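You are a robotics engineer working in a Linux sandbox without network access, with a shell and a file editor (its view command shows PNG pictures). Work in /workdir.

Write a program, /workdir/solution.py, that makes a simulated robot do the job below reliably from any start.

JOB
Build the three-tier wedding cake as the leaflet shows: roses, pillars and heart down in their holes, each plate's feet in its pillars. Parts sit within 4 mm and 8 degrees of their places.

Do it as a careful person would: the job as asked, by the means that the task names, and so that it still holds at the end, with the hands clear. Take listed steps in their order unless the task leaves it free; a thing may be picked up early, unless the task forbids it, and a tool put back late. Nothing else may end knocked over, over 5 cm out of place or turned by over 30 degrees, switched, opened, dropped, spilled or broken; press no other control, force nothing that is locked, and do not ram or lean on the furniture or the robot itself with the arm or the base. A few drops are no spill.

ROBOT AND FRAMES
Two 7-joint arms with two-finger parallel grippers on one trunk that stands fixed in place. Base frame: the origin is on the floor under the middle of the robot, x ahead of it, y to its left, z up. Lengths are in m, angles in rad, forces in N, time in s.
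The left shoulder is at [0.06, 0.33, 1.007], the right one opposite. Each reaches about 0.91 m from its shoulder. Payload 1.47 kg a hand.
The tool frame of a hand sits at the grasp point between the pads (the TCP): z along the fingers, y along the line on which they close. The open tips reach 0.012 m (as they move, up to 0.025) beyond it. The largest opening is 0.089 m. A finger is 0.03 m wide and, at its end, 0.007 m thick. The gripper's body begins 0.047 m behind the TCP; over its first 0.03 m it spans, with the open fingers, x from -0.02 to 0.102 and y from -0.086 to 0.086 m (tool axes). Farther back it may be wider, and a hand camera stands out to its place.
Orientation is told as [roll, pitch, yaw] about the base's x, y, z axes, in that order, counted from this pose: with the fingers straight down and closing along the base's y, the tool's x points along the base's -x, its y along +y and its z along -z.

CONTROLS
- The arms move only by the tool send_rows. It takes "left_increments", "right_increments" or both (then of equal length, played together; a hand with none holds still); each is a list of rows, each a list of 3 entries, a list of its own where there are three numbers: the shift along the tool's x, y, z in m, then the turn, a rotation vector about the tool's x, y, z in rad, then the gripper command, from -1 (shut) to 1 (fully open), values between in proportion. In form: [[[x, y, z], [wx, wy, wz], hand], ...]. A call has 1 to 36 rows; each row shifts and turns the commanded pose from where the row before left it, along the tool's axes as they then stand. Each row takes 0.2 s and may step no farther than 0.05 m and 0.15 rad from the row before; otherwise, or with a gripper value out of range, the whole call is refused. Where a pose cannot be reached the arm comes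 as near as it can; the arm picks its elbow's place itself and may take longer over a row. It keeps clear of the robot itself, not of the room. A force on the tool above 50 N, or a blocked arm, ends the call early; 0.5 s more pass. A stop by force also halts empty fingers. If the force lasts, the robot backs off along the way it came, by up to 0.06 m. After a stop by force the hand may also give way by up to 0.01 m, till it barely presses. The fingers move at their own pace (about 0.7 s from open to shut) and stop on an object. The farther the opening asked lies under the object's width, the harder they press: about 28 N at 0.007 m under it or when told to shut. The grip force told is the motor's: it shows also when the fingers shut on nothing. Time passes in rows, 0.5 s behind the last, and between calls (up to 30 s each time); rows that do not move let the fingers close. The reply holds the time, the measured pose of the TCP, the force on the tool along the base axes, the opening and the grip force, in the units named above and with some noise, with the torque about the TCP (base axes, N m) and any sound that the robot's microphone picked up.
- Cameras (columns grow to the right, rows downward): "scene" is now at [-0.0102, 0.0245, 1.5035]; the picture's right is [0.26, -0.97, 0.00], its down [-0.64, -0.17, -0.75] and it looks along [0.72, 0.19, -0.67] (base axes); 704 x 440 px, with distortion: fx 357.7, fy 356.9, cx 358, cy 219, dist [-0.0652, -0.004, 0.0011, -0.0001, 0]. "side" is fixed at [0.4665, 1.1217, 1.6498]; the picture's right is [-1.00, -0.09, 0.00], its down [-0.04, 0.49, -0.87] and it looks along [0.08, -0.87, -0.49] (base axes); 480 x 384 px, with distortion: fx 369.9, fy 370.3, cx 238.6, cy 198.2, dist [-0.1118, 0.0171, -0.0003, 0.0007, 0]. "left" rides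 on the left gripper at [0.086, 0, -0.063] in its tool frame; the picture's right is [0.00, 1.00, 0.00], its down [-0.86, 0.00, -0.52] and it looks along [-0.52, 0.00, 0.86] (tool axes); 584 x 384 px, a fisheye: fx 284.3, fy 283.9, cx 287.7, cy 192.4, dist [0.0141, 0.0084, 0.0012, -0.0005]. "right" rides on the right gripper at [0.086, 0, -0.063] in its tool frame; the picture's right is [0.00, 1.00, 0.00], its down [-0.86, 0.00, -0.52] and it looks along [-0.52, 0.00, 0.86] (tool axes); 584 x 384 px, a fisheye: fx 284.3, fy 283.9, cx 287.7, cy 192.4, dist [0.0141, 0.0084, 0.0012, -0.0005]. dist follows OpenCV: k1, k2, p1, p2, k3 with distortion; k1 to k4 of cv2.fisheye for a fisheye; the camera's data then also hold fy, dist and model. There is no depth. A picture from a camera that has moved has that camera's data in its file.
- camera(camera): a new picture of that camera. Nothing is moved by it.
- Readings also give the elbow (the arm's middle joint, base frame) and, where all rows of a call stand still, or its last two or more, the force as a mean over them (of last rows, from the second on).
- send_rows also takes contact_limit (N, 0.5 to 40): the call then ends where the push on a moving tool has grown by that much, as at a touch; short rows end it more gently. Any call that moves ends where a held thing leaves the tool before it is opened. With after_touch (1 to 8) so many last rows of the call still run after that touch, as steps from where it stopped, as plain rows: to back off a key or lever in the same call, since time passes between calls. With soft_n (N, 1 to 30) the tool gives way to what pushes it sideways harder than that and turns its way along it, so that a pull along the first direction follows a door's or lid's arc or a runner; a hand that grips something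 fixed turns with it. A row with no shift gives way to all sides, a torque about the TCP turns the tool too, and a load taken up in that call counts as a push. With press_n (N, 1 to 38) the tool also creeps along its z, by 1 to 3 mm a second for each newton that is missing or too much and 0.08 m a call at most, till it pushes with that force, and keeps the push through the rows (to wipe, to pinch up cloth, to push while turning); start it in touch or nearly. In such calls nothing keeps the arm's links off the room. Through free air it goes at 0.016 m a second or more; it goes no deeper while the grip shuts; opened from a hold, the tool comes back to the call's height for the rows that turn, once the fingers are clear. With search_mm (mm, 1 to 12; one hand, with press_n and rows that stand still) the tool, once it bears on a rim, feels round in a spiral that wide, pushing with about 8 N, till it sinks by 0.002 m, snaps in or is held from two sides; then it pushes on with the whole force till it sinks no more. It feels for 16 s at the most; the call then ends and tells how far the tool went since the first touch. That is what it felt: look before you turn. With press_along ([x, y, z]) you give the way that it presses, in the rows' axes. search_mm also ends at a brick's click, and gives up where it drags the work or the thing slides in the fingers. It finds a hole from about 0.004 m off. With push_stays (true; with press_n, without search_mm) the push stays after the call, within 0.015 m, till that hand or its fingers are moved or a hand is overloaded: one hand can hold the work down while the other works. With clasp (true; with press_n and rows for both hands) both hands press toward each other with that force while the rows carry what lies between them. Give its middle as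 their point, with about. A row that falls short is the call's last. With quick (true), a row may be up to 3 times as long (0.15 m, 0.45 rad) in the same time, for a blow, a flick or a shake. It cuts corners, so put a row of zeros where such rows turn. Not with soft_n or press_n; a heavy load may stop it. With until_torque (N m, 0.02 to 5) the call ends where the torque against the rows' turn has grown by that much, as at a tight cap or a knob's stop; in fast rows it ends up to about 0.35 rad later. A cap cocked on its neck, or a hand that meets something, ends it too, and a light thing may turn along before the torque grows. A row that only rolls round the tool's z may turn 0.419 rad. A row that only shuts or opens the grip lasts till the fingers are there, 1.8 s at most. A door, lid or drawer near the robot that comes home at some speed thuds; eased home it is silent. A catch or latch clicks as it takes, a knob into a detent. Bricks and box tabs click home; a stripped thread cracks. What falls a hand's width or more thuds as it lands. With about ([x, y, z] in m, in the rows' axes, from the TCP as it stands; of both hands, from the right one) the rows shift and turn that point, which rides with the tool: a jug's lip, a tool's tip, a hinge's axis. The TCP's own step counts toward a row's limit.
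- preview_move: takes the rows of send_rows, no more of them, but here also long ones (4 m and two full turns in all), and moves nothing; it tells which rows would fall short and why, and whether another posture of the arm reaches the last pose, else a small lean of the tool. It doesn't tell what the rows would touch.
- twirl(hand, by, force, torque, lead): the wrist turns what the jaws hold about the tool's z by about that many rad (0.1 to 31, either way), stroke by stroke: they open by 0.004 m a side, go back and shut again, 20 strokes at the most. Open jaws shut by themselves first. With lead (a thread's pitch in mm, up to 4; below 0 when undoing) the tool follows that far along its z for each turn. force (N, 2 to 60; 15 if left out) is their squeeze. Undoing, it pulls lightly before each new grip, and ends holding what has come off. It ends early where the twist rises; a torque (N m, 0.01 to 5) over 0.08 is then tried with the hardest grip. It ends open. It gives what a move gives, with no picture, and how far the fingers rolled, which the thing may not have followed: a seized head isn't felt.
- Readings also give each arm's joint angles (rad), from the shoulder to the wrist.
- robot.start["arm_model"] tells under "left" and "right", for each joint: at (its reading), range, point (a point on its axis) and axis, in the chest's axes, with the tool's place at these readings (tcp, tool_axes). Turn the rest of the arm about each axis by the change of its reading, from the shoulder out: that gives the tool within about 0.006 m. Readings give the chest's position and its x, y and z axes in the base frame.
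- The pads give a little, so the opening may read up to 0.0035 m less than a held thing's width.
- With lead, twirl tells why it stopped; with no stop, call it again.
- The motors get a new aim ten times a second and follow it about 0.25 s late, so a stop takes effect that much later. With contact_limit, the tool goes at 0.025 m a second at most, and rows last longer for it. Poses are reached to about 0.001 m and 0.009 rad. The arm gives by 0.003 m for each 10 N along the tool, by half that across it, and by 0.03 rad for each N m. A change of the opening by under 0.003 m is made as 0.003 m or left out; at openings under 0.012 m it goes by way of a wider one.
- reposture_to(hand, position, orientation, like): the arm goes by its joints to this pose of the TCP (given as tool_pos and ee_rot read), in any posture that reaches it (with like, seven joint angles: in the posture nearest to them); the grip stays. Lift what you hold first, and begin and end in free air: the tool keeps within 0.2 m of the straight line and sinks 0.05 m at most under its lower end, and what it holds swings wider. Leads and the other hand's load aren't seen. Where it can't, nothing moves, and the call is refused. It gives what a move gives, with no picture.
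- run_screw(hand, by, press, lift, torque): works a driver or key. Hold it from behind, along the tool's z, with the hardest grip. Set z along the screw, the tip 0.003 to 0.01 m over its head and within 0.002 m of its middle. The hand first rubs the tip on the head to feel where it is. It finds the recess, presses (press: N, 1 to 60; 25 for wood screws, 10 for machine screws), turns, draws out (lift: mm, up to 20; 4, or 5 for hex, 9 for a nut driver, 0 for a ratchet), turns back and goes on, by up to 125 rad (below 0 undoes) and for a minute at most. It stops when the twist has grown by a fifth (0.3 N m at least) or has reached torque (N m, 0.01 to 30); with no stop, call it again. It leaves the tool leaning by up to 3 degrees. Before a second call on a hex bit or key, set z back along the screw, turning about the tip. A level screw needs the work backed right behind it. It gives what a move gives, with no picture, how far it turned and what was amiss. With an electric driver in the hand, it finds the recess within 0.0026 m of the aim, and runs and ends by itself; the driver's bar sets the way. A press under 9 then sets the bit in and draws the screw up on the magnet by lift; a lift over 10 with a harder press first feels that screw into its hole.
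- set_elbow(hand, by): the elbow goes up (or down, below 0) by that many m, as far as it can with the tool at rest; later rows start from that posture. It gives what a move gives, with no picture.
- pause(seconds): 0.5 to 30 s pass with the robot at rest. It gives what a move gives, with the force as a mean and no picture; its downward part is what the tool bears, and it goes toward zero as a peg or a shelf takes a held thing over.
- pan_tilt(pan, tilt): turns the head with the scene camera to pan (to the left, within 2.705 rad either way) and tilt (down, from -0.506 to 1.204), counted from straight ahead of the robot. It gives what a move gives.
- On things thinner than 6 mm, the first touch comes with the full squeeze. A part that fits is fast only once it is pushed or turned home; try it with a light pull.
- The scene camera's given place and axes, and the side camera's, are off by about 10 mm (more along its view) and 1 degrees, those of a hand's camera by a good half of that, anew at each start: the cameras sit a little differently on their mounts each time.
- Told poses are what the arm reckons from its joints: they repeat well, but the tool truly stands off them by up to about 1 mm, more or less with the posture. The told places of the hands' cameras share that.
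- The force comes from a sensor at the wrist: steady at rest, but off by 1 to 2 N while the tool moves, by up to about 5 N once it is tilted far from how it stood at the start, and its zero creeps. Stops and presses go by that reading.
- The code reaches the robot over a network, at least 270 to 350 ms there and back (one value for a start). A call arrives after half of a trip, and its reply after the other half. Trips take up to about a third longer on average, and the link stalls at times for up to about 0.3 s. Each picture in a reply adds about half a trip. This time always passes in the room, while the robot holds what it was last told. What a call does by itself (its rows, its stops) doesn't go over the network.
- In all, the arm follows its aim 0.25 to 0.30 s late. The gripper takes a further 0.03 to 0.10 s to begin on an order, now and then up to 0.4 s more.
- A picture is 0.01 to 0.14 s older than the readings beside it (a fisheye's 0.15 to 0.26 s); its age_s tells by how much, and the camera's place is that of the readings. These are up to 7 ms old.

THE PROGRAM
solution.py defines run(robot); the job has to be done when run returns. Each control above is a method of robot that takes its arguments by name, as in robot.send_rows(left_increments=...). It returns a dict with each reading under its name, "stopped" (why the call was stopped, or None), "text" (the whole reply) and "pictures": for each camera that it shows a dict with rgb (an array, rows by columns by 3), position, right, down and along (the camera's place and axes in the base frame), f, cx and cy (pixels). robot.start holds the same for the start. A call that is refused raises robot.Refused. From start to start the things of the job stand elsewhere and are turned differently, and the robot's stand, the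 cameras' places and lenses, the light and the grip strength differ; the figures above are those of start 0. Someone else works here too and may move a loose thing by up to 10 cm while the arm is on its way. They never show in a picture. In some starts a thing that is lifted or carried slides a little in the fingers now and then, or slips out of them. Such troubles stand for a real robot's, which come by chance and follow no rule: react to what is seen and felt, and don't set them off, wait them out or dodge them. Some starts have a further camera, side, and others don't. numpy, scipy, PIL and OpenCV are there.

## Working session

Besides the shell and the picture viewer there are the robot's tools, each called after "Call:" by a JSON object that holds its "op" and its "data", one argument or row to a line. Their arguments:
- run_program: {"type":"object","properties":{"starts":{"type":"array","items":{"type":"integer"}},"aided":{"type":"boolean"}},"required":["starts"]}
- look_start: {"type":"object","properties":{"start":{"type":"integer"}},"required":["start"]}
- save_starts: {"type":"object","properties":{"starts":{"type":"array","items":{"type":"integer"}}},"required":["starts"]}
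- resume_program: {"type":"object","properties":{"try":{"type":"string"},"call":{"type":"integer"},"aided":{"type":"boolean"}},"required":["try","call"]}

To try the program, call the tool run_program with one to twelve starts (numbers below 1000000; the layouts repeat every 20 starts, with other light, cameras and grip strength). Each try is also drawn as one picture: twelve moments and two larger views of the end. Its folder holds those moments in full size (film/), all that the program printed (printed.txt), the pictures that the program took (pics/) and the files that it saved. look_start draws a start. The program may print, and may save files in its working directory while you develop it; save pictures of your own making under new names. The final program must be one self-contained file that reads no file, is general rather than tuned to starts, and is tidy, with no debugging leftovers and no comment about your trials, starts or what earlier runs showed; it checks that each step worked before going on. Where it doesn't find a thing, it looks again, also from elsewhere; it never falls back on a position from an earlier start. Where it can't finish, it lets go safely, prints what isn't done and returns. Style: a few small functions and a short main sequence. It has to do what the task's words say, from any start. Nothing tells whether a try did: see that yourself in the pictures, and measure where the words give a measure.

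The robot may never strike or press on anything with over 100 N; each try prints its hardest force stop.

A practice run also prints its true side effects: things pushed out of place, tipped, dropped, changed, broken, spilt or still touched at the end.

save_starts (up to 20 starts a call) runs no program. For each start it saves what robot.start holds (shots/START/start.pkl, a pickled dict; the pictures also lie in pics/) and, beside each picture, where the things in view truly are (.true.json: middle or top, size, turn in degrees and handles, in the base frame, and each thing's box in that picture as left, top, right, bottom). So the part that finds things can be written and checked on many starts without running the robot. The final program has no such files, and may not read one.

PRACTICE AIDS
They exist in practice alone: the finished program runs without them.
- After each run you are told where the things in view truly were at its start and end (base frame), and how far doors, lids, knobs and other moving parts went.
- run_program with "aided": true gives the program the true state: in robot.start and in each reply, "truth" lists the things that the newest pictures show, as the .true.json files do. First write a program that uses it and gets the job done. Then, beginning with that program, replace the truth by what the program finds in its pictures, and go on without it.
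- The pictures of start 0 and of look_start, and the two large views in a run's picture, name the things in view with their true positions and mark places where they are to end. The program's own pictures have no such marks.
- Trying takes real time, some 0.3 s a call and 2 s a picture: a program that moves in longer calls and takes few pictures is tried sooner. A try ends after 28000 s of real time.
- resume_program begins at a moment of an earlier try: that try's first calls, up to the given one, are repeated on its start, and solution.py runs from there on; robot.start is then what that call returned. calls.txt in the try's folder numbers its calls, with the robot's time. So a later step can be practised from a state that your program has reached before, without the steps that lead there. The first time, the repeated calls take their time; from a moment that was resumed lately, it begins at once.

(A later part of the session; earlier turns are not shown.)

```bash
cd /workdir; cat solution.py | tail -80; cat dev/t3.py; cat dev/show.py; cat dev/t6.py
```

```text
            P.append(R@s.pt[i]+t); A.append(R@s.ax[i])
            Ri=rod(s.ax[i],q[i]-s.at[i]); t=t+R@(s.pt[i]-Ri@s.pt[i]); R=R@Ri
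        return R@s.tcp+t,R@s.R,np.array(P),np.array(A)
    def ik(s,p,R,q0,pref=None,it=100):
        q=np.array(q0,float)
        for k in range(it):
            pp,RR,P,A=s.fk(q)
            e=np.r_[p-pp,0.3*Rot.from_matrix(R@RR.T).as_rotvec()]
            J=np.vstack([np.cross(A,pp-P).T,0.3*A.T])
            Ji=J.T@np.linalg.inv(J@J.T+1e-4*np.eye(6))
            d=Ji@e
            if pref is not None and k<it*0.6: d+=(np.eye(7)-Ji@J)@(pref-q)*0.2
            elif np.linalg.norm(e)<1e-5: break
            d*=min(1,0.3/max(1e-9,np.abs(d).max()))
            q=np.clip(q+d,s.lim[:,0]+.03,s.lim[:,1]-.03)
        return q,np.linalg.norm(e)
def to_rpy(R): return [float(v) for v in Rot.from_matrix(R@DOWN).as_euler('xyz')]
NAT=np.array([0,0.3,0,2.0,0,0.,0])
def repo(A,p,R,like=None):
    K=Kin(A.robot.start,A.name); best=None
    seeds=[like] if like is not None else [NAT+[0,0,0,0,a,b,c] for a,b,c in ((0,0.3,0),(1.5,1,2.5),(-1.5,1,-2.5),(0,0.3,2.8),(0,0.3,-2.8),(1.5,1,-1.5),(-1.5,1,1.5),(1.5,1,1.5),(-1.5,1,-1.5),(2.9,1,0),(-2.9,1,0))]
    for s in seeds:
        q,e=K.ik(np.array(p),R,s,np.array(s))
        c=e*1e3+abs(q[2])*.5+np.sum(np.maximum(0,np.abs(q[[0,2,4,6]])-2.6))*5
        if best is None or c<best[0]: best=(c,q,e)
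    try:
        r=A.robot.reposture_to(hand=A.name,position=list(map(float,p)),orientation=to_rpy(R),like=list(map(float,best[1]))); A.read(r)
        print(A.name,'repo',np.round(p,3),'ik',np.round(best[1],2),round(best[2],4),'got',A.q,np.round((A.p-p)*1000,1),r['stopped'],r['clock'])
    except A.robot.Refused as e: print('refused',e)
def shot(A,name):
    r=A.robot.camera(camera=A.name); r['arm']=(A.p,A.R,A.gap,A.q); pickle.dump(r,open(name+'.pkl','wb'))
def planar(A,p):
    s=np.array([0.06,0.33 if A.name=='left' else -0.33]); h=np.arctan2(*(np.array(p[:2])-s)[::-1])
    return np.array([-h if A.name=='left' else h,0.6,0,2.0,0,-0.3,0])
def hop(A,p,R,like=None):
    K=Kin(A.robot.start,A.name); s=planar(A,p) if like is None else np.array(like,float)
    q,e=K.ik(np.array(p),R,s,s)
    try:
        r=A.robot.reposture_to(hand=A.name,position=list(map(float,p)),orientation=to_rpy(R),like=list(map(float,q))); A.read(r)
        print(A.name,'hop',np.round(p,3),'ik',np.round(q,2),round(e,4),'got',A.q,np.round((A.p-p)*1000,1),r['stopped'],r['clock'])
    except A.robot.Refused as e: print('refused',np.round(q,2),e)
def step(A,d,n=1,still=0,**k):
    return A.send([[list(map(float,A.R.T@np.array(d)/n)),[0,0,0],A.grip]]*n+[[[0,0,0],[0,0,0],A.grip]]*still,**k)
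def settle(A,p,tol=0.0003):
    for k in range(6):
        e=np.array(p)-A.p
        if np.linalg.norm(e[:2])<tol: break
        step(A,e*0.7)
    print('  settle',k,np.round((A.p-p)*1000,1))
def run(robot):
    R=Arm(robot,'right'); L=Arm(robot,'left'); d=np.radians
    variant=robot.start['head pan, tilt'][0]>0.03
    def rest(A,t=''):
        r=A.r; print('   ',t,A.p,'F',A.f,'M',r[A.name+'_moment'],'gap',A.gap,r[A.name+'_grasp_force'],r['clock'])
    def go(A,p,T,st=0.004,turn=0.04): A.send(A.rows(p,T,st,turn))
    for A,c,rad,hd,roll,n in ((L,[0.822,0.3],0.086,-65,-90,'m'),):
        h=np.array([np.cos(d(hd)),np.sin(d(hd)),0]); E=np.r_[c,0.763]-h*rad
        def pose(al,depth,below,lift=0,tip=0.0245):
            T=aim(d(hd),d(90-al),d(roll)); up=T[:,1]*np.sign(T[2,1])
            return E+[0,0,lift]-T[:,2]*(tip-depth)+up*below,T
        if variant:
            A.hand(0.074)
            p,T=pose(24,-0.03,0.033,tip=0.019); hop(A,p+[0,0,0.1],T,[-0.3,1,0,1.3,1.4,1.1,-0.6]); A.go(p+[0,0,-0.005],T,step=0.02)
            p,T=pose(24,0.010,0.033,tip=0.019); A.go(p,T,step=0.005); rest(A); shot(A,n+'1')
            A.hand(0); rest(A,'shut'); shot(A,n+'2')
            step(A,[0,0,0.03],6); rest(A); shot(A,n+'3')
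        else:
            A.hand(0.014)
            p,T=pose(27,-0.01,0.005); hop(A,p+[0,0,0.1],T,[-0.3,1,0,1.3,1.4,1.1,-0.6]); A.go(p,T,step=0.02)
            p,T=pose(27,0.010,0.005); A.go(p,T,step=0.004); rest(A); shot(A,n+'0')
            A.hand(0)
            for al,lift in ((20,0.007),(14,0.015)):
                go(A,*pose(al,0.012,0.002,lift)); rest(A,al)
            shot(A,n+'1'); A.hand(0.009); rest(A,'open'); shot(A,n+'2')
            for k in range(5):
                p,T=pose(14,0.012,0.0045,0.015); go(A,p+h*0.005*(k+1)-[0,0,0.0005*k],T,0.002); rest(A,k); shot(A,n+str(3+k))
            A.hand(0); rest(A,'shut')
            p,T=pose(0,0.012,0.002,0.05); go(A,p+h*0.025,T); rest(A,0)
        step(A,[0,0,0.06],3); rest(A); shot(A,n+'8')
        step(A,[0,-0.1,0],4); step(A,[0,0.1,0],4); rest(A); shot(A,n+'9')
import sys; sys.path.insert(0,'dev')
from base import *; from cam import *
from scipy.optimize import least_squares
np.set_printoptions(precision=4,suppress=True,linewidth=200)
D='runs/005_start18'
def holes(v,c,z,rad,res=0.00025):
    n=int(2*rad/res); im=v.plane([c[0],c[1],z],[1,0,0],[0,1,0],n,n,res).astype(np.float32).mean(2)
    bg=cv2.morphologyEx(cv2.GaussianBlur(im,(0,0),2),cv2.MORPH_CLOSE,cv2.getStructuringElement(2,(81,81)))
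    dk=1-im/bg; k,lab,st,ce=cv2.connectedComponentsWithStats((dk>0.27).astype(np.uint8)); out=[]
    for i in range(1,k):
        x,y,w,h,a=st[i]
        if a>100 and 0.7<w/h<1.4 and a>0.65*w*h and bg[y+h//2,x+w//2]>0.7*np.percentile(im,80):
            out.append(np.r_[(ce[i]-(n-1)/2)*res+c,z,2*np.sqrt(a/np.pi)*res])
    return np.array(out),im
if __name__=='__main__':
  for a in 'lr':
    V=[load(f'{D}/c{a}{i}.pkl')[0] for i in range(9)]+[load(f'{D}/f{a}0.pkl')[0]]
    pat=np.array([[0,0]]+[[.075*np.cos(t),.075*np.sin(t)] for t in np.arange(4)*np.pi/2]+[[.05*np.cos(t),.05*np.sin(t)] for t in (np.arange(4)+.5)*np.pi/2])+[0.777,0.035]
    obs=[]
    for i,v in enumerate(V):
        H,_=holes(v,np.array([0.777,0.035]),0.821,0.11)
        for h in H:
            d=np.linalg.norm(pat-h[:2],axis=1); j=d.argmin()
            if d[j]<0.015: obs.append((i,j,v.px(h[:3]),h[3]))
    def res(x):
        W=[View(v.pic,x[:6]) for v in V]; P=np.c_[x[7:].reshape(9,2),np.full(9,x[6])]
        return np.concatenate([W[i].px(P[j])-u for i,j,u,_ in obs])
    s=least_squares(res,np.r_[np.zeros(6),0.821,pat.ravel()],loss='soft_l1',f_scale=0.5,x_scale=0.001)
    print(a,len(obs),'rms',np.sqrt(np.mean(s.fun**2)),'fix',s.x[:6],'z',s.x[6]); P=s.x[7:].reshape(9,2); print(P.mean(0)); print((P-P.mean(0)).T*1000)
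    print('diam',[round(np.median([o[3] for o in obs if o[1]==j])*1000,1) for j in range(9)])
    r=s.fun.reshape(-1,2); print([np.round(r[[o[0]==i for o in obs]].mean(0),2).tolist() for i in range(10)])
    print('sd',np.sqrt(np.diag(np.linalg.inv(s.jac.T@s.jac)))[:7]*0.3)
    np.save(f'dev/fix18{a}.npy',s.x[:6])
import sys,pickle,cv2,numpy as np
# show.py out scale cols files...
out,sc,cols=sys.argv[1],float(sys.argv[2]),int(sys.argv[3])
ims=[]
for f in sys.argv[4:]:
    if f.endswith('.pkl'):
        im=list(pickle.load(open(f,'rb'))['pictures'].values())[0]['rgb'][:,:,::-1].copy()
    else: im=cv2.imread(f)
    if im.shape[1]==584: im=im[::-1,::-1].copy()
    im=cv2.resize(im,None,fx=sc,fy=sc,interpolation=cv2.INTER_CUBIC)
    cv2.putText(im,f.split('/')[-1],(5,20),0,.6,(0,255,255),1)
    ims.append(im)
h=max(i.shape[0] for i in ims); w=max(i.shape[1] for i in ims)
ims=[cv2.copyMakeBorder(i,0,h-i.shape[0],0,w-i.shape[1],0) for i in ims]
while len(ims)%cols: ims.append(np.zeros_like(ims[0]))
cv2.imwrite(out,np.vstack([np.hstack(ims[i:i+cols]) for i in range(0,len(ims),cols)]))
import sys; sys.path.insert(0,'dev')
from cam import *
D=sys.argv[1]; ims=[]
for n in sys.argv[3:]:
    v,r=load(f'{D}/{n}.pkl'); im=v.rgb[:,:,::-1]
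    k=1 if v.R[2,0]>0 else 3
    if abs(v.R[2,0])>0.7: im=np.rot90(im,k)[90:500]
    im=np.ascontiguousarray(im); cv2.putText(im,n,(5,20),0,.6,(0,255,255),1); ims.append(im)
c=int(sys.argv[2])
while len(ims)%c: ims.append(ims[0]*0)
cv2.imwrite('dev/m.png',np.vstack([np.hstack(ims[i:i+c]) for i in range(0,len(ims),c)]))
```

View /workdir/start0/pics/000_scene.png

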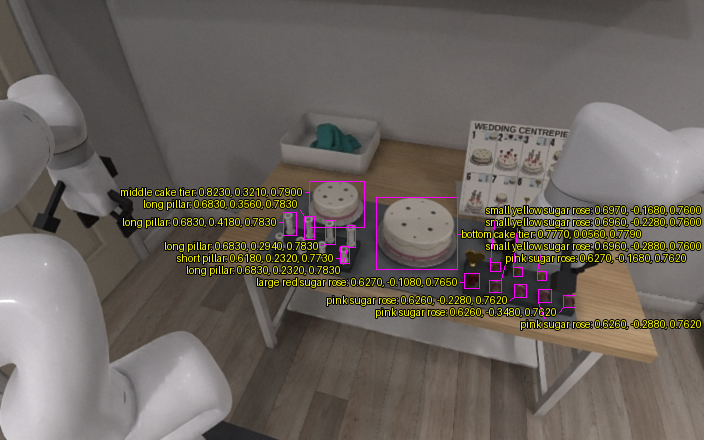

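```bash
cd /workdir; ls runs/003_start18 runs/004_start18 runs/005_start18 runs/006_start18 runs/002_start1 runs/009_start18; cat shots/18/pics/000_scene.true.json | head -50; ls shots/*/pics | head -30
```

```text
runs/002_start1:
pics

runs/003_start18:
a0.pkl
a1.pkl
a2.pkl
a3.pkl
a4.pkl
a5.pkl
a6.pkl
a7.pkl
a8.pkl
calls.txt
film
film.png
pics
printed.txt
solution.py

runs/004_start18:
b0.pkl
b1.pkl
b2.pkl
b3.pkl
b4.pkl
b5.pkl
b6.pkl
b7.pkl
b8.pkl
b9.pkl
calls.txt
film
film.png
pics
printed.txt
solution.py

runs/005_start18:
calls.txt
cl0.pkl
cl1.pkl
cl2.pkl
cl3.pkl
cl4.pkl
cl5.pkl
cl6.pkl
cl7.pkl
cl8.pkl
cr0.pkl
cr1.pkl
cr2.pkl
cr3.pkl
cr4.pkl
cr5.pkl
cr6.pkl
cr7.pkl
cr8.pkl
film
film.png
fl0.pkl
fl1.pkl
fl2.pkl
fl3.pkl
fr0.pkl
fr1.pkl
fr2.pkl
fr3.pkl
lp0.pkl
lp1.pkl
lp2.pkl
lp3.pkl
lp4.pkl
lp4p.pkl
pics
pk0.pkl
pk1.pkl
pk2.pkl
pk3.pkl
pk4.pkl
pk4p.pkl
printed.txt
solution.py
tl0.pkl
tl1.pkl
tl2.pkl
tr0.pkl
tr1.pkl
tr2.pkl

runs/006_start18:
calls.txt
film
film.png
lp.pkl
lpa.pkl
lpb.pkl
lpc.pkl
lpp.pkl
pics
pk.pkl
pka.pkl
pkb.pkl
pkc.pkl
pkp.pkl
printed.txt
solution.py

runs/009_start18:
calls.txt
film
film.png
m0.pkl
m1.pkl
m2.pkl
m3.pkl
m4.pkl
m5.pkl
m6.pkl
m7.pkl
m8.pkl
m9.pkl
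pics
printed.txt
solution.py
{"time_s": 0.0, "things": [{"name": "bottom cake tier", "centre": [0.777, 0.035, 0.779], "size": [0.24, 0.24, 0.083], "yaw": -90.0, "tilt": 0, "foot_top_z": [0.738, 0.821], "box": [306, 169, 389, 242]}, {"name": "pink sugar rose", "centre": [0.627, -0.37, 0.762], "size": [0.032, 0.032, 0.041], "yaw": -90.0, "tilt": 0, "foot_top_z": [0.741, 0.782], "box": [495, 237, 507, 249]}, {"name": "pink sugar rose", "centre": [0.627, -0.31, 0.762], "size": [0.032, 0.032, 0.041], "yaw": -90.0, "tilt": 0, "foot_top_z": [0.741, 0.782], "box": [473, 237, 484, 249]}, {"name": "pink sugar rose", "centre": [0.627, -0.25, 0.762], "size": [0.032, 0.032, 0.041], "yaw": -90.0, "tilt": 0, "foot_top_z": [0.741, 0.782], "box": [450, 237, 461, 249]}, {"name": "pink sugar rose", "centre": [0.627, -0.19, 0.762], "size": [0.032, 0.032, 0.041], "yaw": -90.0, "tilt": 0, "foot_top_z": [0.741, 0.782], "box": [427, 237, 438, 249]}, {"name": "large red sugar rose", "centre": [0.627, -0.13, 0.765], "size": [0.042, 0.042, 0.048], "yaw": -90.0, "tilt": 0, "foot_top_z": [0.741, 0.789], "box": [401, 234, 416, 250]}, {"name": "long pillar", "centre": [0.682, 0.21, 0.783], "size": [0.026, 0.026, 0.088], "yaw": -90.0, "tilt": 0, "foot_top_z": [0.739, 0.827], "box": [273, 209, 287, 233]}, {"name": "long pillar", "centre": [0.682, 0.272, 0.783], "size": [0.026, 0.026, 0.088], "yaw": -90.0, "tilt": 0, "foot_top_z": [0.739, 0.827], "box": [254, 221, 264, 233]}, {"name": "long pillar", "centre": [0.682, 0.334, 0.783], "size": [0.026, 0.026, 0.088], "yaw": -90.0, "tilt": 0, "foot_top_z": [0.739, 0.827], "box": [226, 208, 242, 233]}, {"name": "long pillar", "centre": [0.682, 0.396, 0.783], "size": [0.026, 0.026, 0.088], "yaw": -90.0, "tilt": 0, "foot_top_z": [0.739, 0.827], "box": [205, 208,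 219, 232]}, {"name": "middle cake tier", "centre": [0.822, 0.3, 0.79], "size": [0.172, 0.172, 0.066], "yaw": -90.0, "tilt": 0, "foot_top_z": [0.757, 0.823], "box": [232, 165, 288, 214]}, {"name": "small yellow sugar rose", "centre": [0.697, -0.37, 0.76], "size": [0.027, 0.027, 0.038], "yaw": -90.0, "tilt": 0, "foot_top_z": [0.741, 0.778], "box": [490, 220, 499, 229]}, {"name": "small yellow sugar rose", "centre": [0.697, -0.31, 0.76], "size": [0.027, 0.027, 0.038], "yaw": -90.0, "tilt": 0, "foot_top_z": [0.741, 0.778], "box": [468, 220, 477, 229]}, {"name": "small yellow sugar rose", "centre": [0.697, -0.25, 0.76], "size": [0.027, 0.027, 0.038], "yaw": -90.0, "tilt": 0, "foot_top_z": [0.741, 0.778], "box": [446, 220, 455, 229]}, {"name": "small yellow sugar rose", "centre": [0.697, -0.19, 0.76], "size": [0.027, 0.027, 0.038], "yaw": -90.0, "tilt": 0, "foot_top_z": [0.741, 0.778], "box": [424, 220, 432, 228]}, {"name": "short pillar", "centre": [0.617, 0.21, 0.773], "size": [0.024, 0.024, 0.068], "yaw": -90.0, "tilt": 0, "foot_top_z": [0.739, 0.807], "box": [270, 232, 282, 251]}]}shots/0/pics:
000_left.json
000_left.png
000_left.true.json
000_right.json
000_right.png
000_right.true.json
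000_scene.json
000_scene.png
000_scene.true.json
000_side.json
000_side.png
000_side.true.json

shots/1/pics:
000_left.json
000_left.png
000_left.true.json
000_right.json
000_right.png
000_right.true.json
000_scene.json
000_scene.png
000_scene.true.json
000_side.json
000_side.png
000_side.true.json

shots/10/pics:
000_left.json
```

```bash
cd /workdir; python dev/show.py dev/m.png 1 3 $(ls runs/003_start18/a*.pkl | head -9)
```

```text
(no output)
```

View /workdir/dev/m.png

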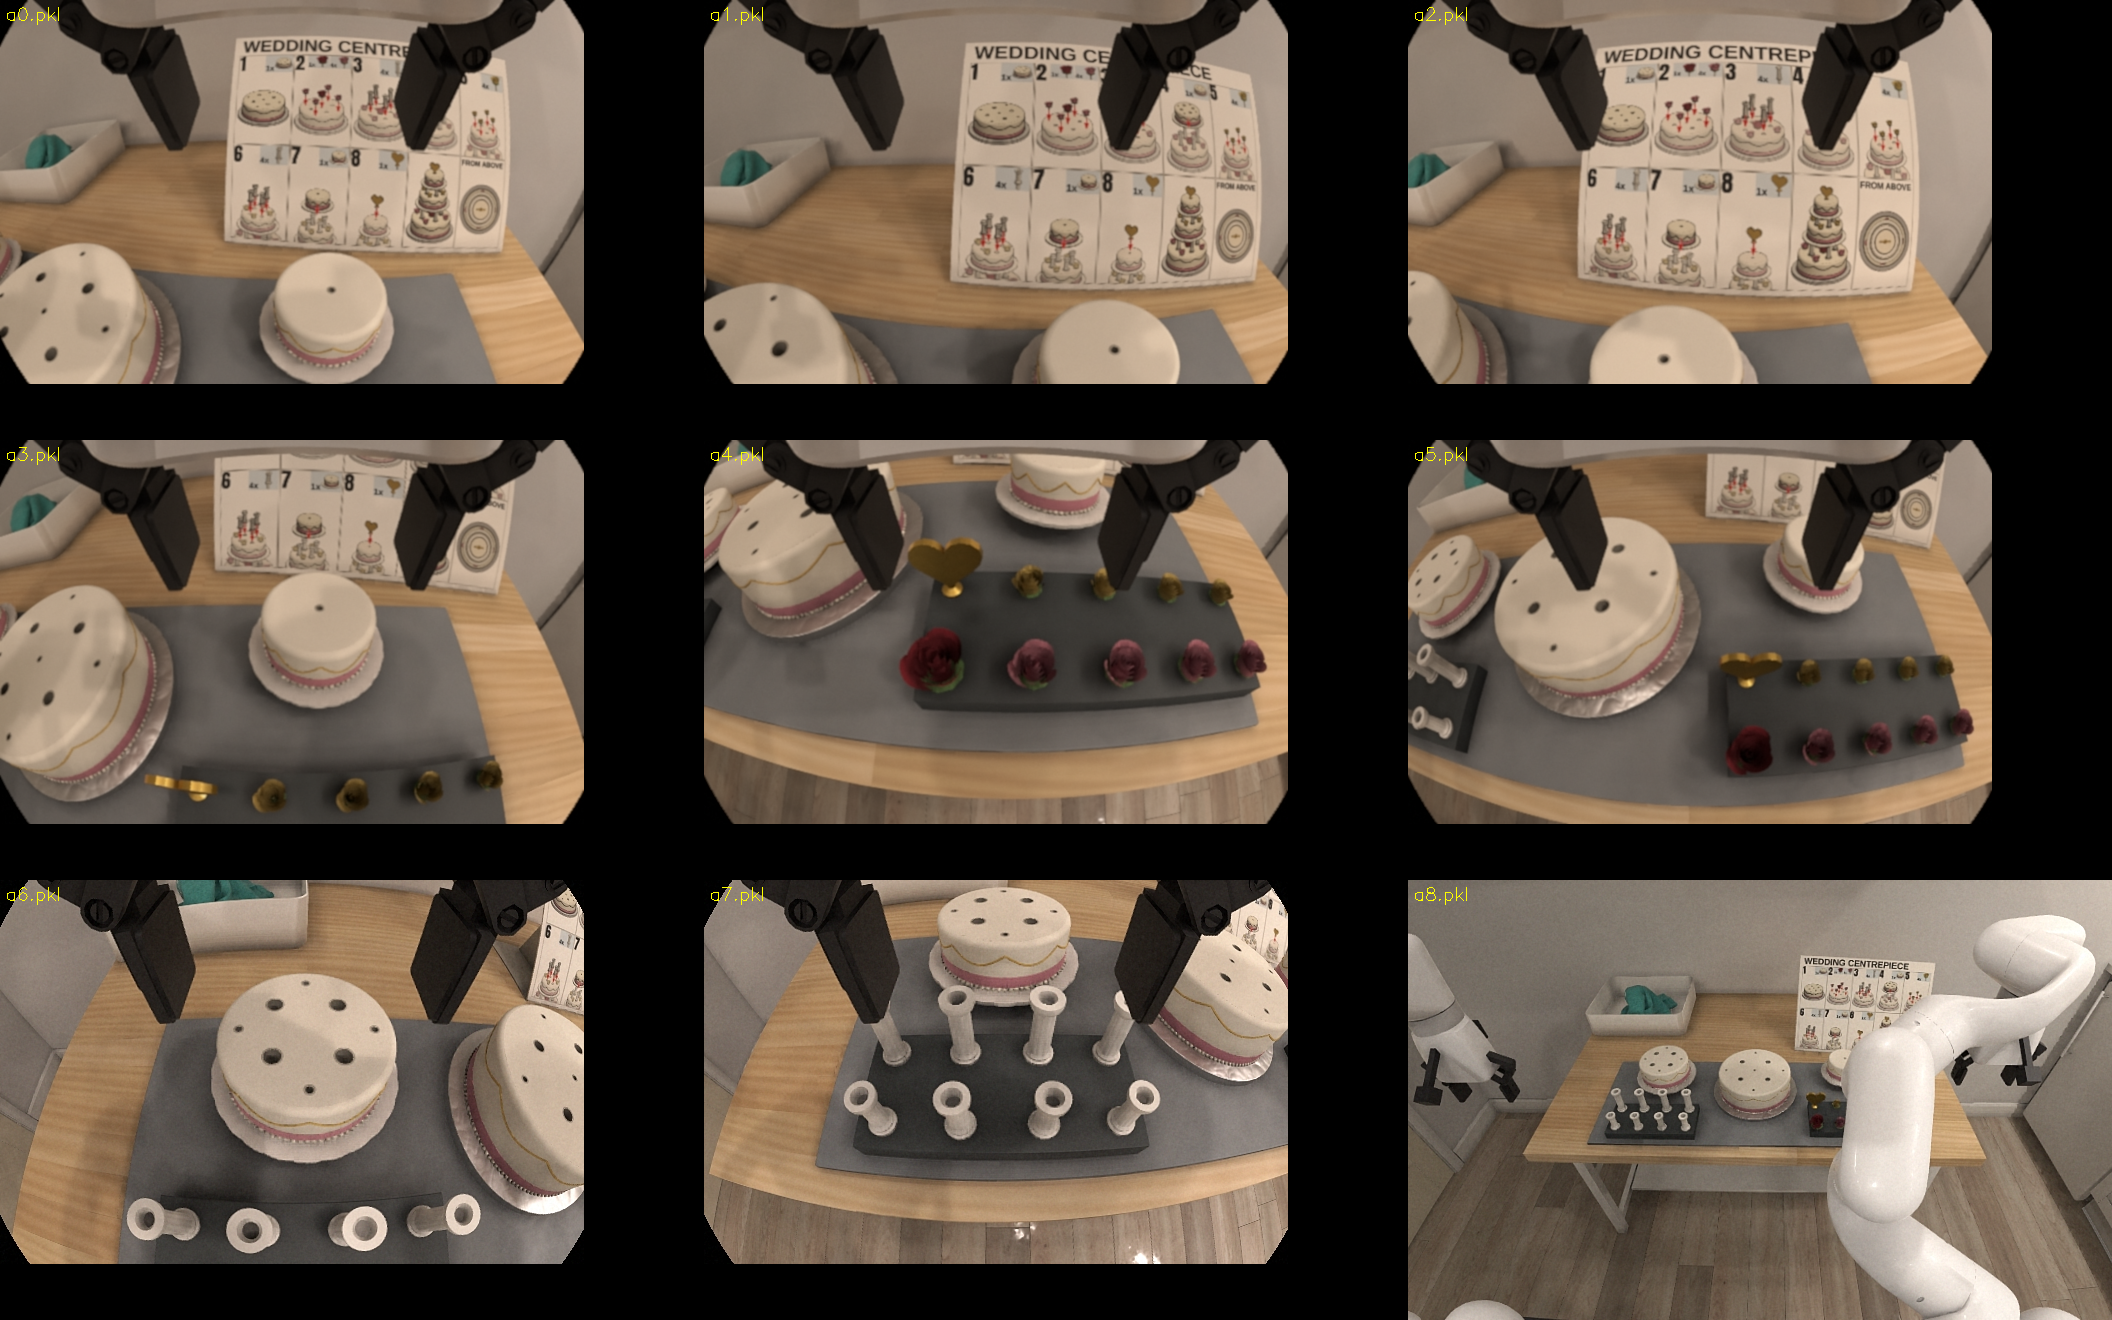

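```bash
cd /workdir; D=runs/005_start18; python dev/show.py dev/m.png 1 3 $D/pk0.pkl $D/pk1.pkl $D/pk3.pkl $D/lp0.pkl $D/lp1.pkl $D/lp3.pkl $D/pk4p.pkl $D/lp4p.pkl $D/fl3.pkl; cp dev/m.png dev/m2.png; python dev/t6.py runs/009_start18 5 m0 m1 m2 m3 m4 m5 m6 m7 m8 m9; cat runs/009_start18/printed.txt
```

```text
left gap 0.0136 0.1
left hop [0.774 0.404 0.883] ik [-0.35  0.99 -0.07  1.09  1.23  1.34 -0.46] 0.0 got [-0.36   0.991 -0.054  1.091  1.218  1.333 -0.456] [-0.   0.4 -0.1] None 5.4
left go [0.7736 0.4037 0.7831] err mm [0.4 0.5 0.5] rot [ 0.0059  0.0005 -0.0037] q [-0.37   1.185 -0.026  1.005  1.222  1.272 -0.557] f [-0.3 -0.5 -0.2] t 7.3
left go [0.7812 0.3876 0.774 ] err mm [-0.5  0.1 -0.4] rot [-0.0026  0.0021  0.0073] q [-0.349  1.206 -0.01   1.002  1.237  1.237 -0.555] f [-0.2  0.3 -0.1] t 9.7
     [0.7807 0.3877 0.7736] F [-0.2  0.3 -0.1] M [-0.02, -0.13, -0.01] gap 0.0136 0.1 9.7
left gap 0.0082 27.7
    20 [0.7807 0.3883 0.7759] F [-1.   0.   1.6] M [-0.14, -0.15, -0.04] gap 0.0065 28.2 13.2
    14 [0.7804 0.3881 0.7825] F [ 0.2 -0.3 -0.1] M [-0.18, -0.22, 0.04] gap 0.0048 26.7 14.7
left gap 0.0082 0.0
    open [0.7804 0.388  0.7826] F [-0.1 -0.8 -0.4] M [0.03, -0.13, 0.04] gap 0.0082 0.0 17.1
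    0 [0.783  0.3834 0.7849] F [-0.4 -0.1 -1.1] M [-0.04, -0.15, 0.03] gap 0.0082 0.8 19.4
    1 [0.7848 0.3796 0.7853] F [-0.3 -0.2 -0.9] M [-0.03, -0.15, 0.02] gap 0.0082 0.4 21.6
    2 [0.7878 0.3736 0.7844] F [-0.1 -0.1 -0.8] M [-0.03, -0.15, 0.0] gap 0.0082 0.2 23.7
    3 [0.7894 0.3693 0.7838] F [ 0.  -0.2 -0.9] M [-0.07, -0.15, -0.02] gap 0.0082 0.4 25.8
    4 [0.7915 0.3657 0.7836] F [ 0.  -0.4 -0.5] M [-0.02, -0.13, -0.02] gap 0.0082 0.1 28.0
left gap 0.0048 26.4
    shut [0.7918 0.3658 0.7853] F [-0.6 -0.2  2.1] M [-0.36, -0.27, -0.05] gap 0.0048 26.4 30.0
    0 [0.7906 0.3668 0.813 ] F [ 0.2 -0.4 -3.2] M [0.21, -0.05, -0.04] gap 0.0041 26.2 32.6
     [0.7909 0.3667 0.8725] F [-0.1 -0.5 -2.9] M [0.25, -0.04, 0.01] gap 0.0044 26.0 34.4
     [0.7906 0.3663 0.8722] F [ 0.2 -0.9 -3.1] M [0.24, -0.04, -0.01] gap 0.0044 26.3 38.6Traceback (most recent call last):
  File "/workdir/dev/show.py", line 7, in <module>
    im=list(pickle.load(open(f,'rb'))['pictures'].values())[0]['rgb'][:,:,::-1].copy()
            ~~~~~~~~~~~~~~~~~~~~~~~~~^^^^^^^^^^^^
TypeError: tuple indices must be integers or slices, not str
```

View /workdir/dev/m2.png

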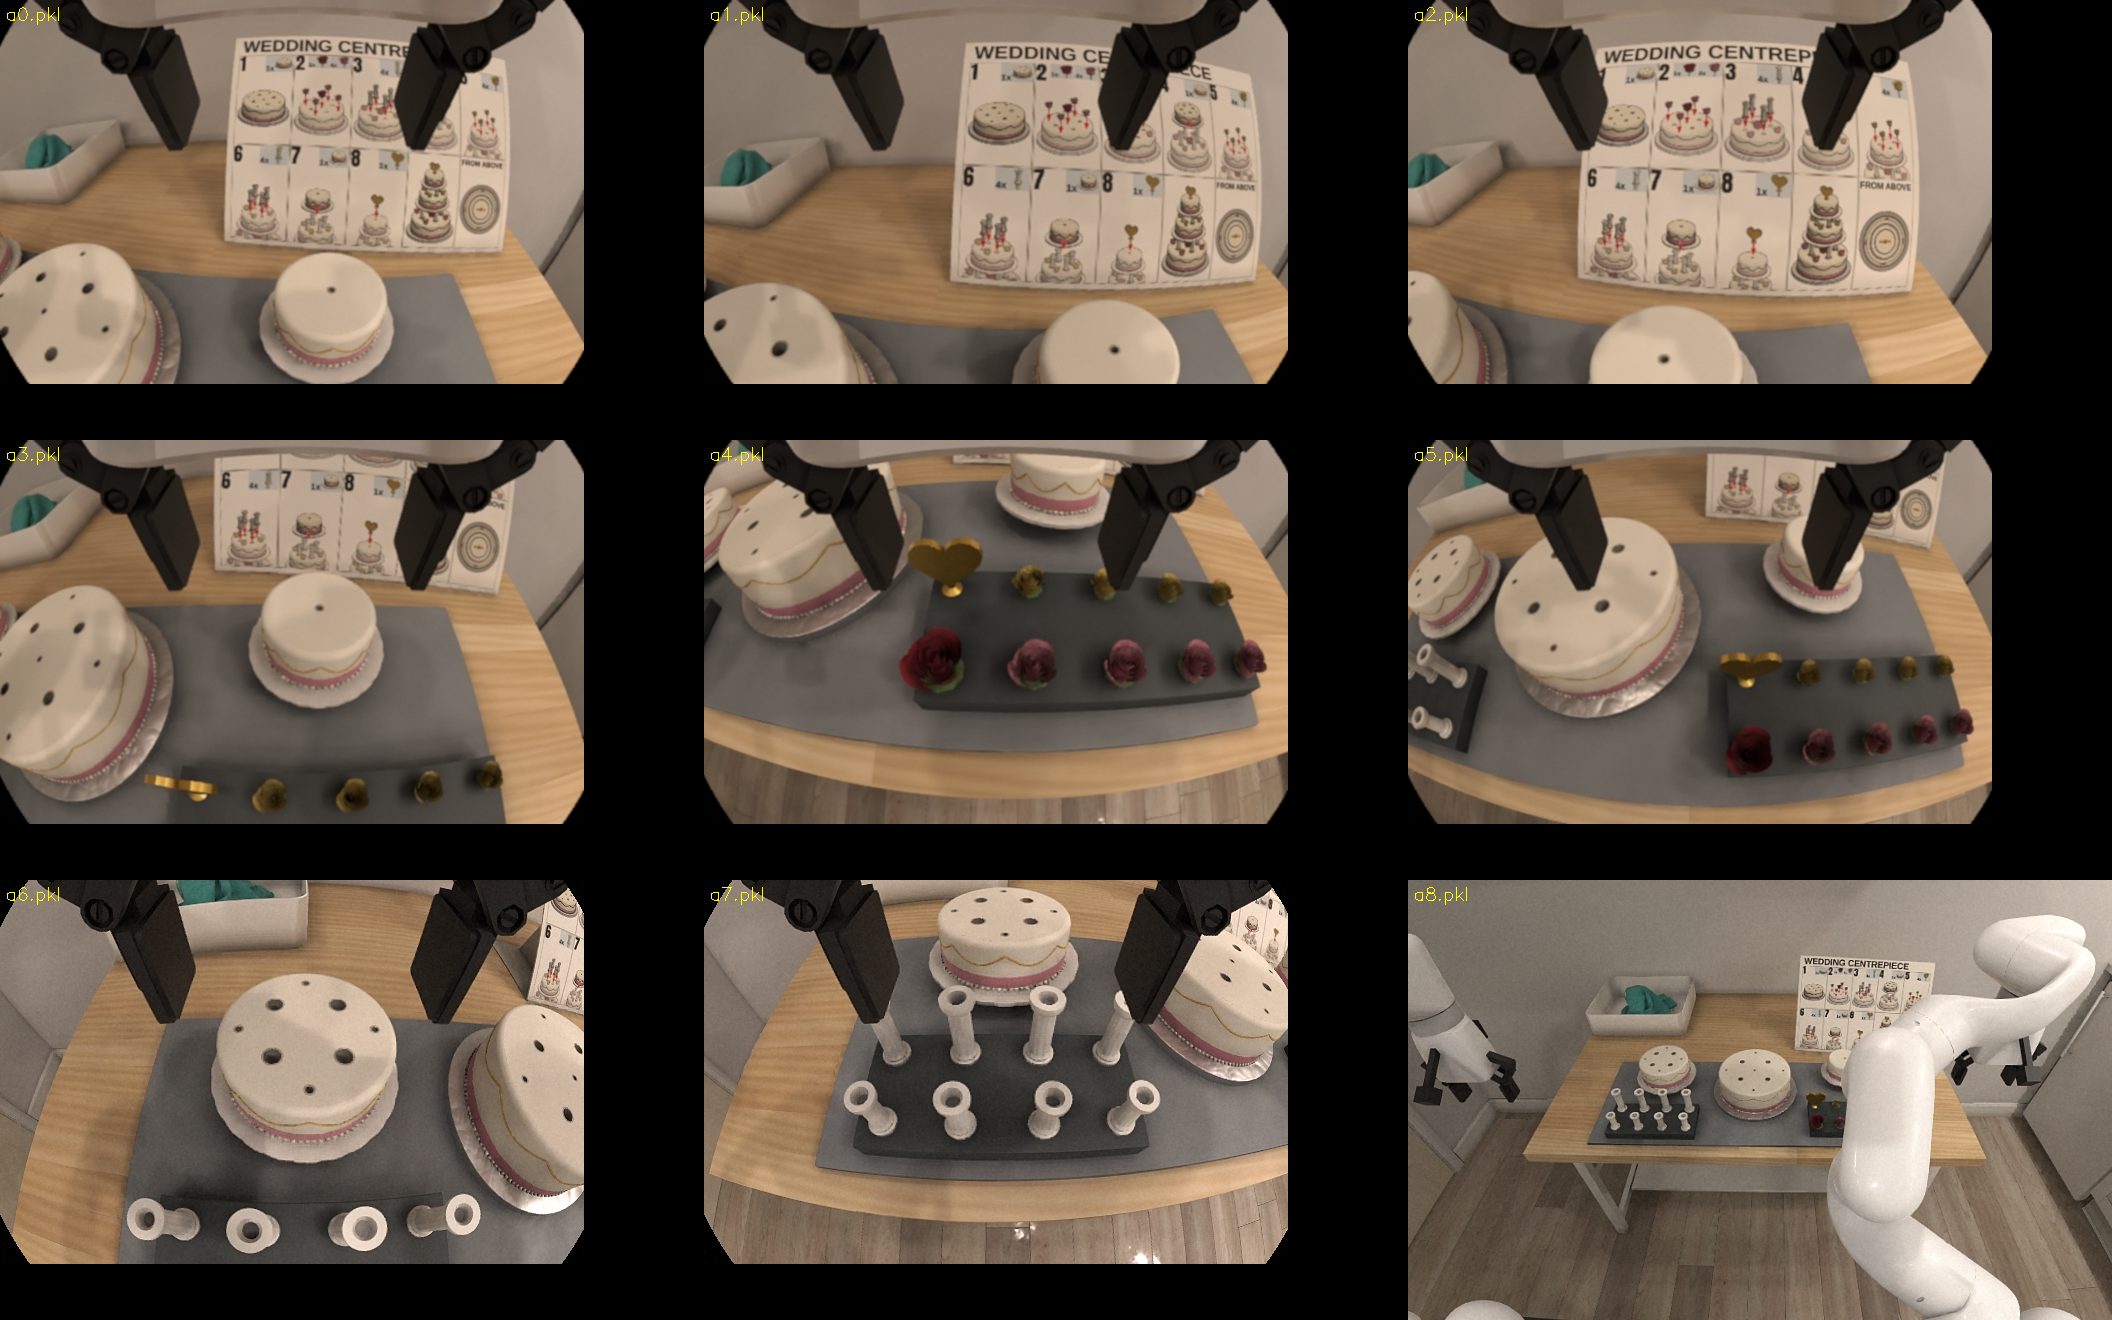

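View /workdir/dev/m.png

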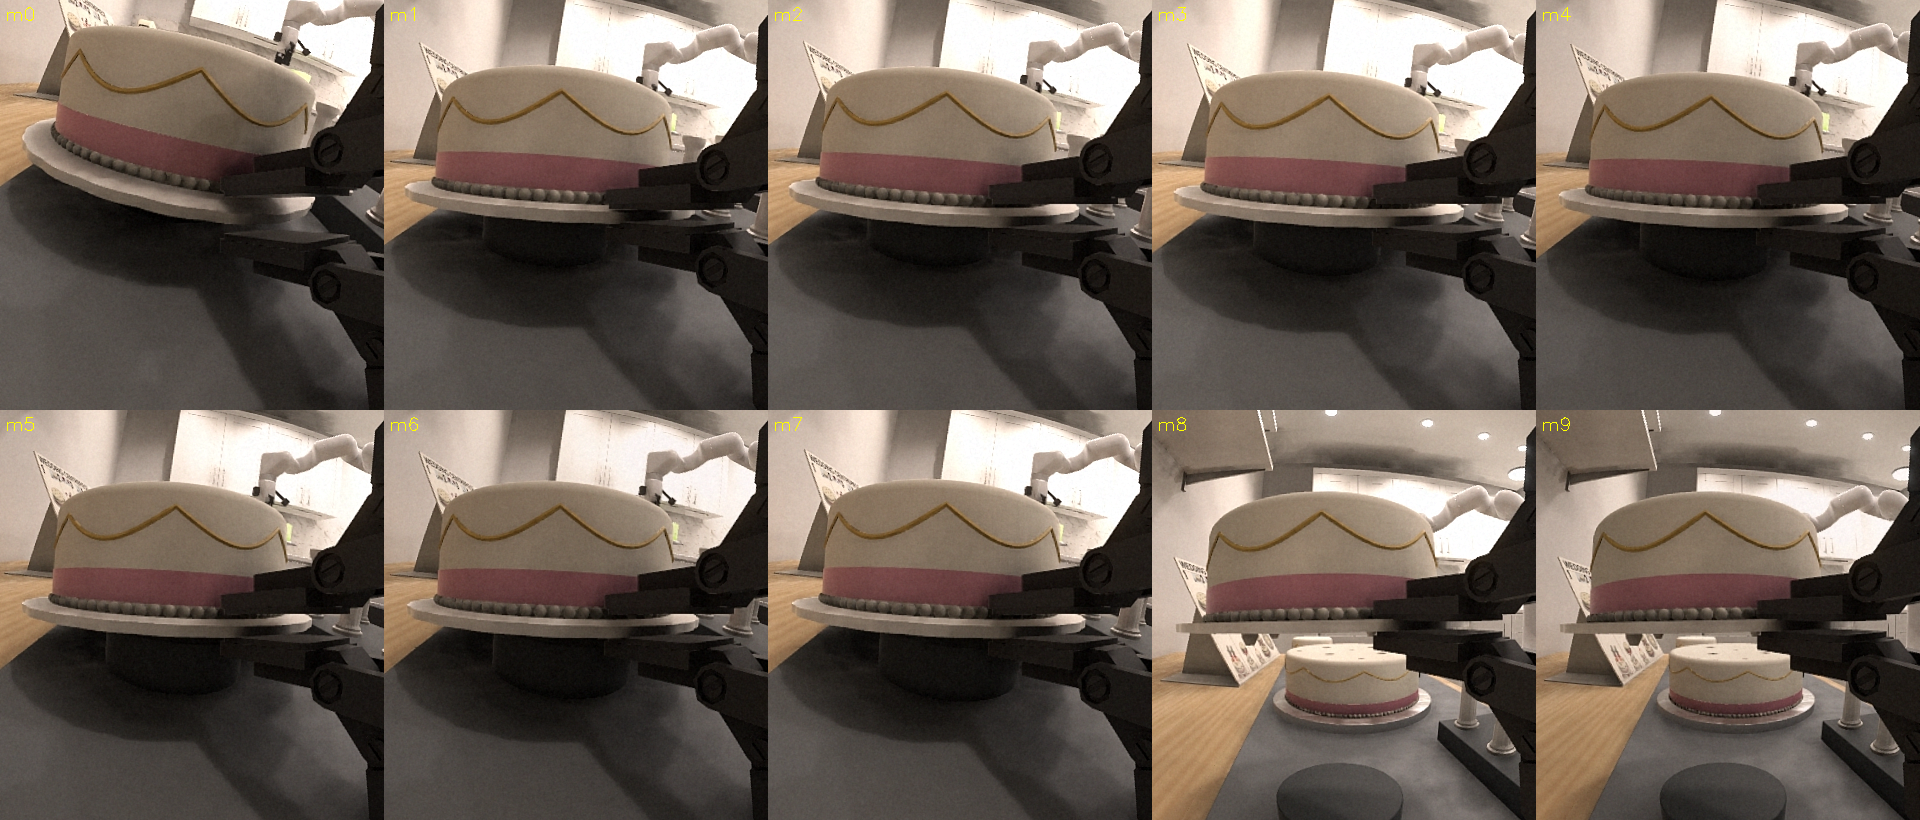

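```bash
cd /workdir; ls runs/006_start18/pics; cat runs/006_start18/pics/$(ls runs/006_start18/pics | grep json | tail -1); echo; cat runs/006_start18/calls.txt | head -12; D=runs/005_start18; python dev/show.py dev/m.png 1 3 $D/pk0.pkl $D/pk1.pkl $D/pk3.pkl $D/lp0.pkl $D/lp1.pkl $D/lp3.pkl $D/pk4.pkl $D/lp4.pkl $D/fl3.pkl
```

```text
000_left.json
000_left.png
000_right.json
000_right.png
000_scene.json
000_scene.png
000_side.json
000_side.png
013_left.json
013_left.png
131_right.json
131_right.png
135_right.json
135_right.png
138_right.json
138_right.png
149_right.json
149_right.png
239_left.json
239_left.png
243_left.json
243_left.png
246_left.json
246_left.png
{"position": [0.7964, 0.078, 1.0374], "right": [-0.4201, -0.9075, 0.0005], "down": [-0.8304, 0.3842, -0.4036], "along": [0.366, -0.1699, -0.915], "f": 284.3, "cx": 287.7, "cy": 192.4, "fy": 283.9, "dist": [0.0141, 0.0084, 0.0012, -0.0005], "model": "fisheye", "age_s": 0.238}
1 4.3 s reposture_to
2 7.8 s reposture_to
3 9.3 s send_rows
4 11.7 s reposture_to
5 13.4 s send_rows
6 15.0 s send_rows
7 17.5 s send_rows
8 19.4 s reposture_to
9 22.3 s reposture_to
10 22.8 s camera
11 26.2 s reposture_to
12 27.9 s reposture_to
```

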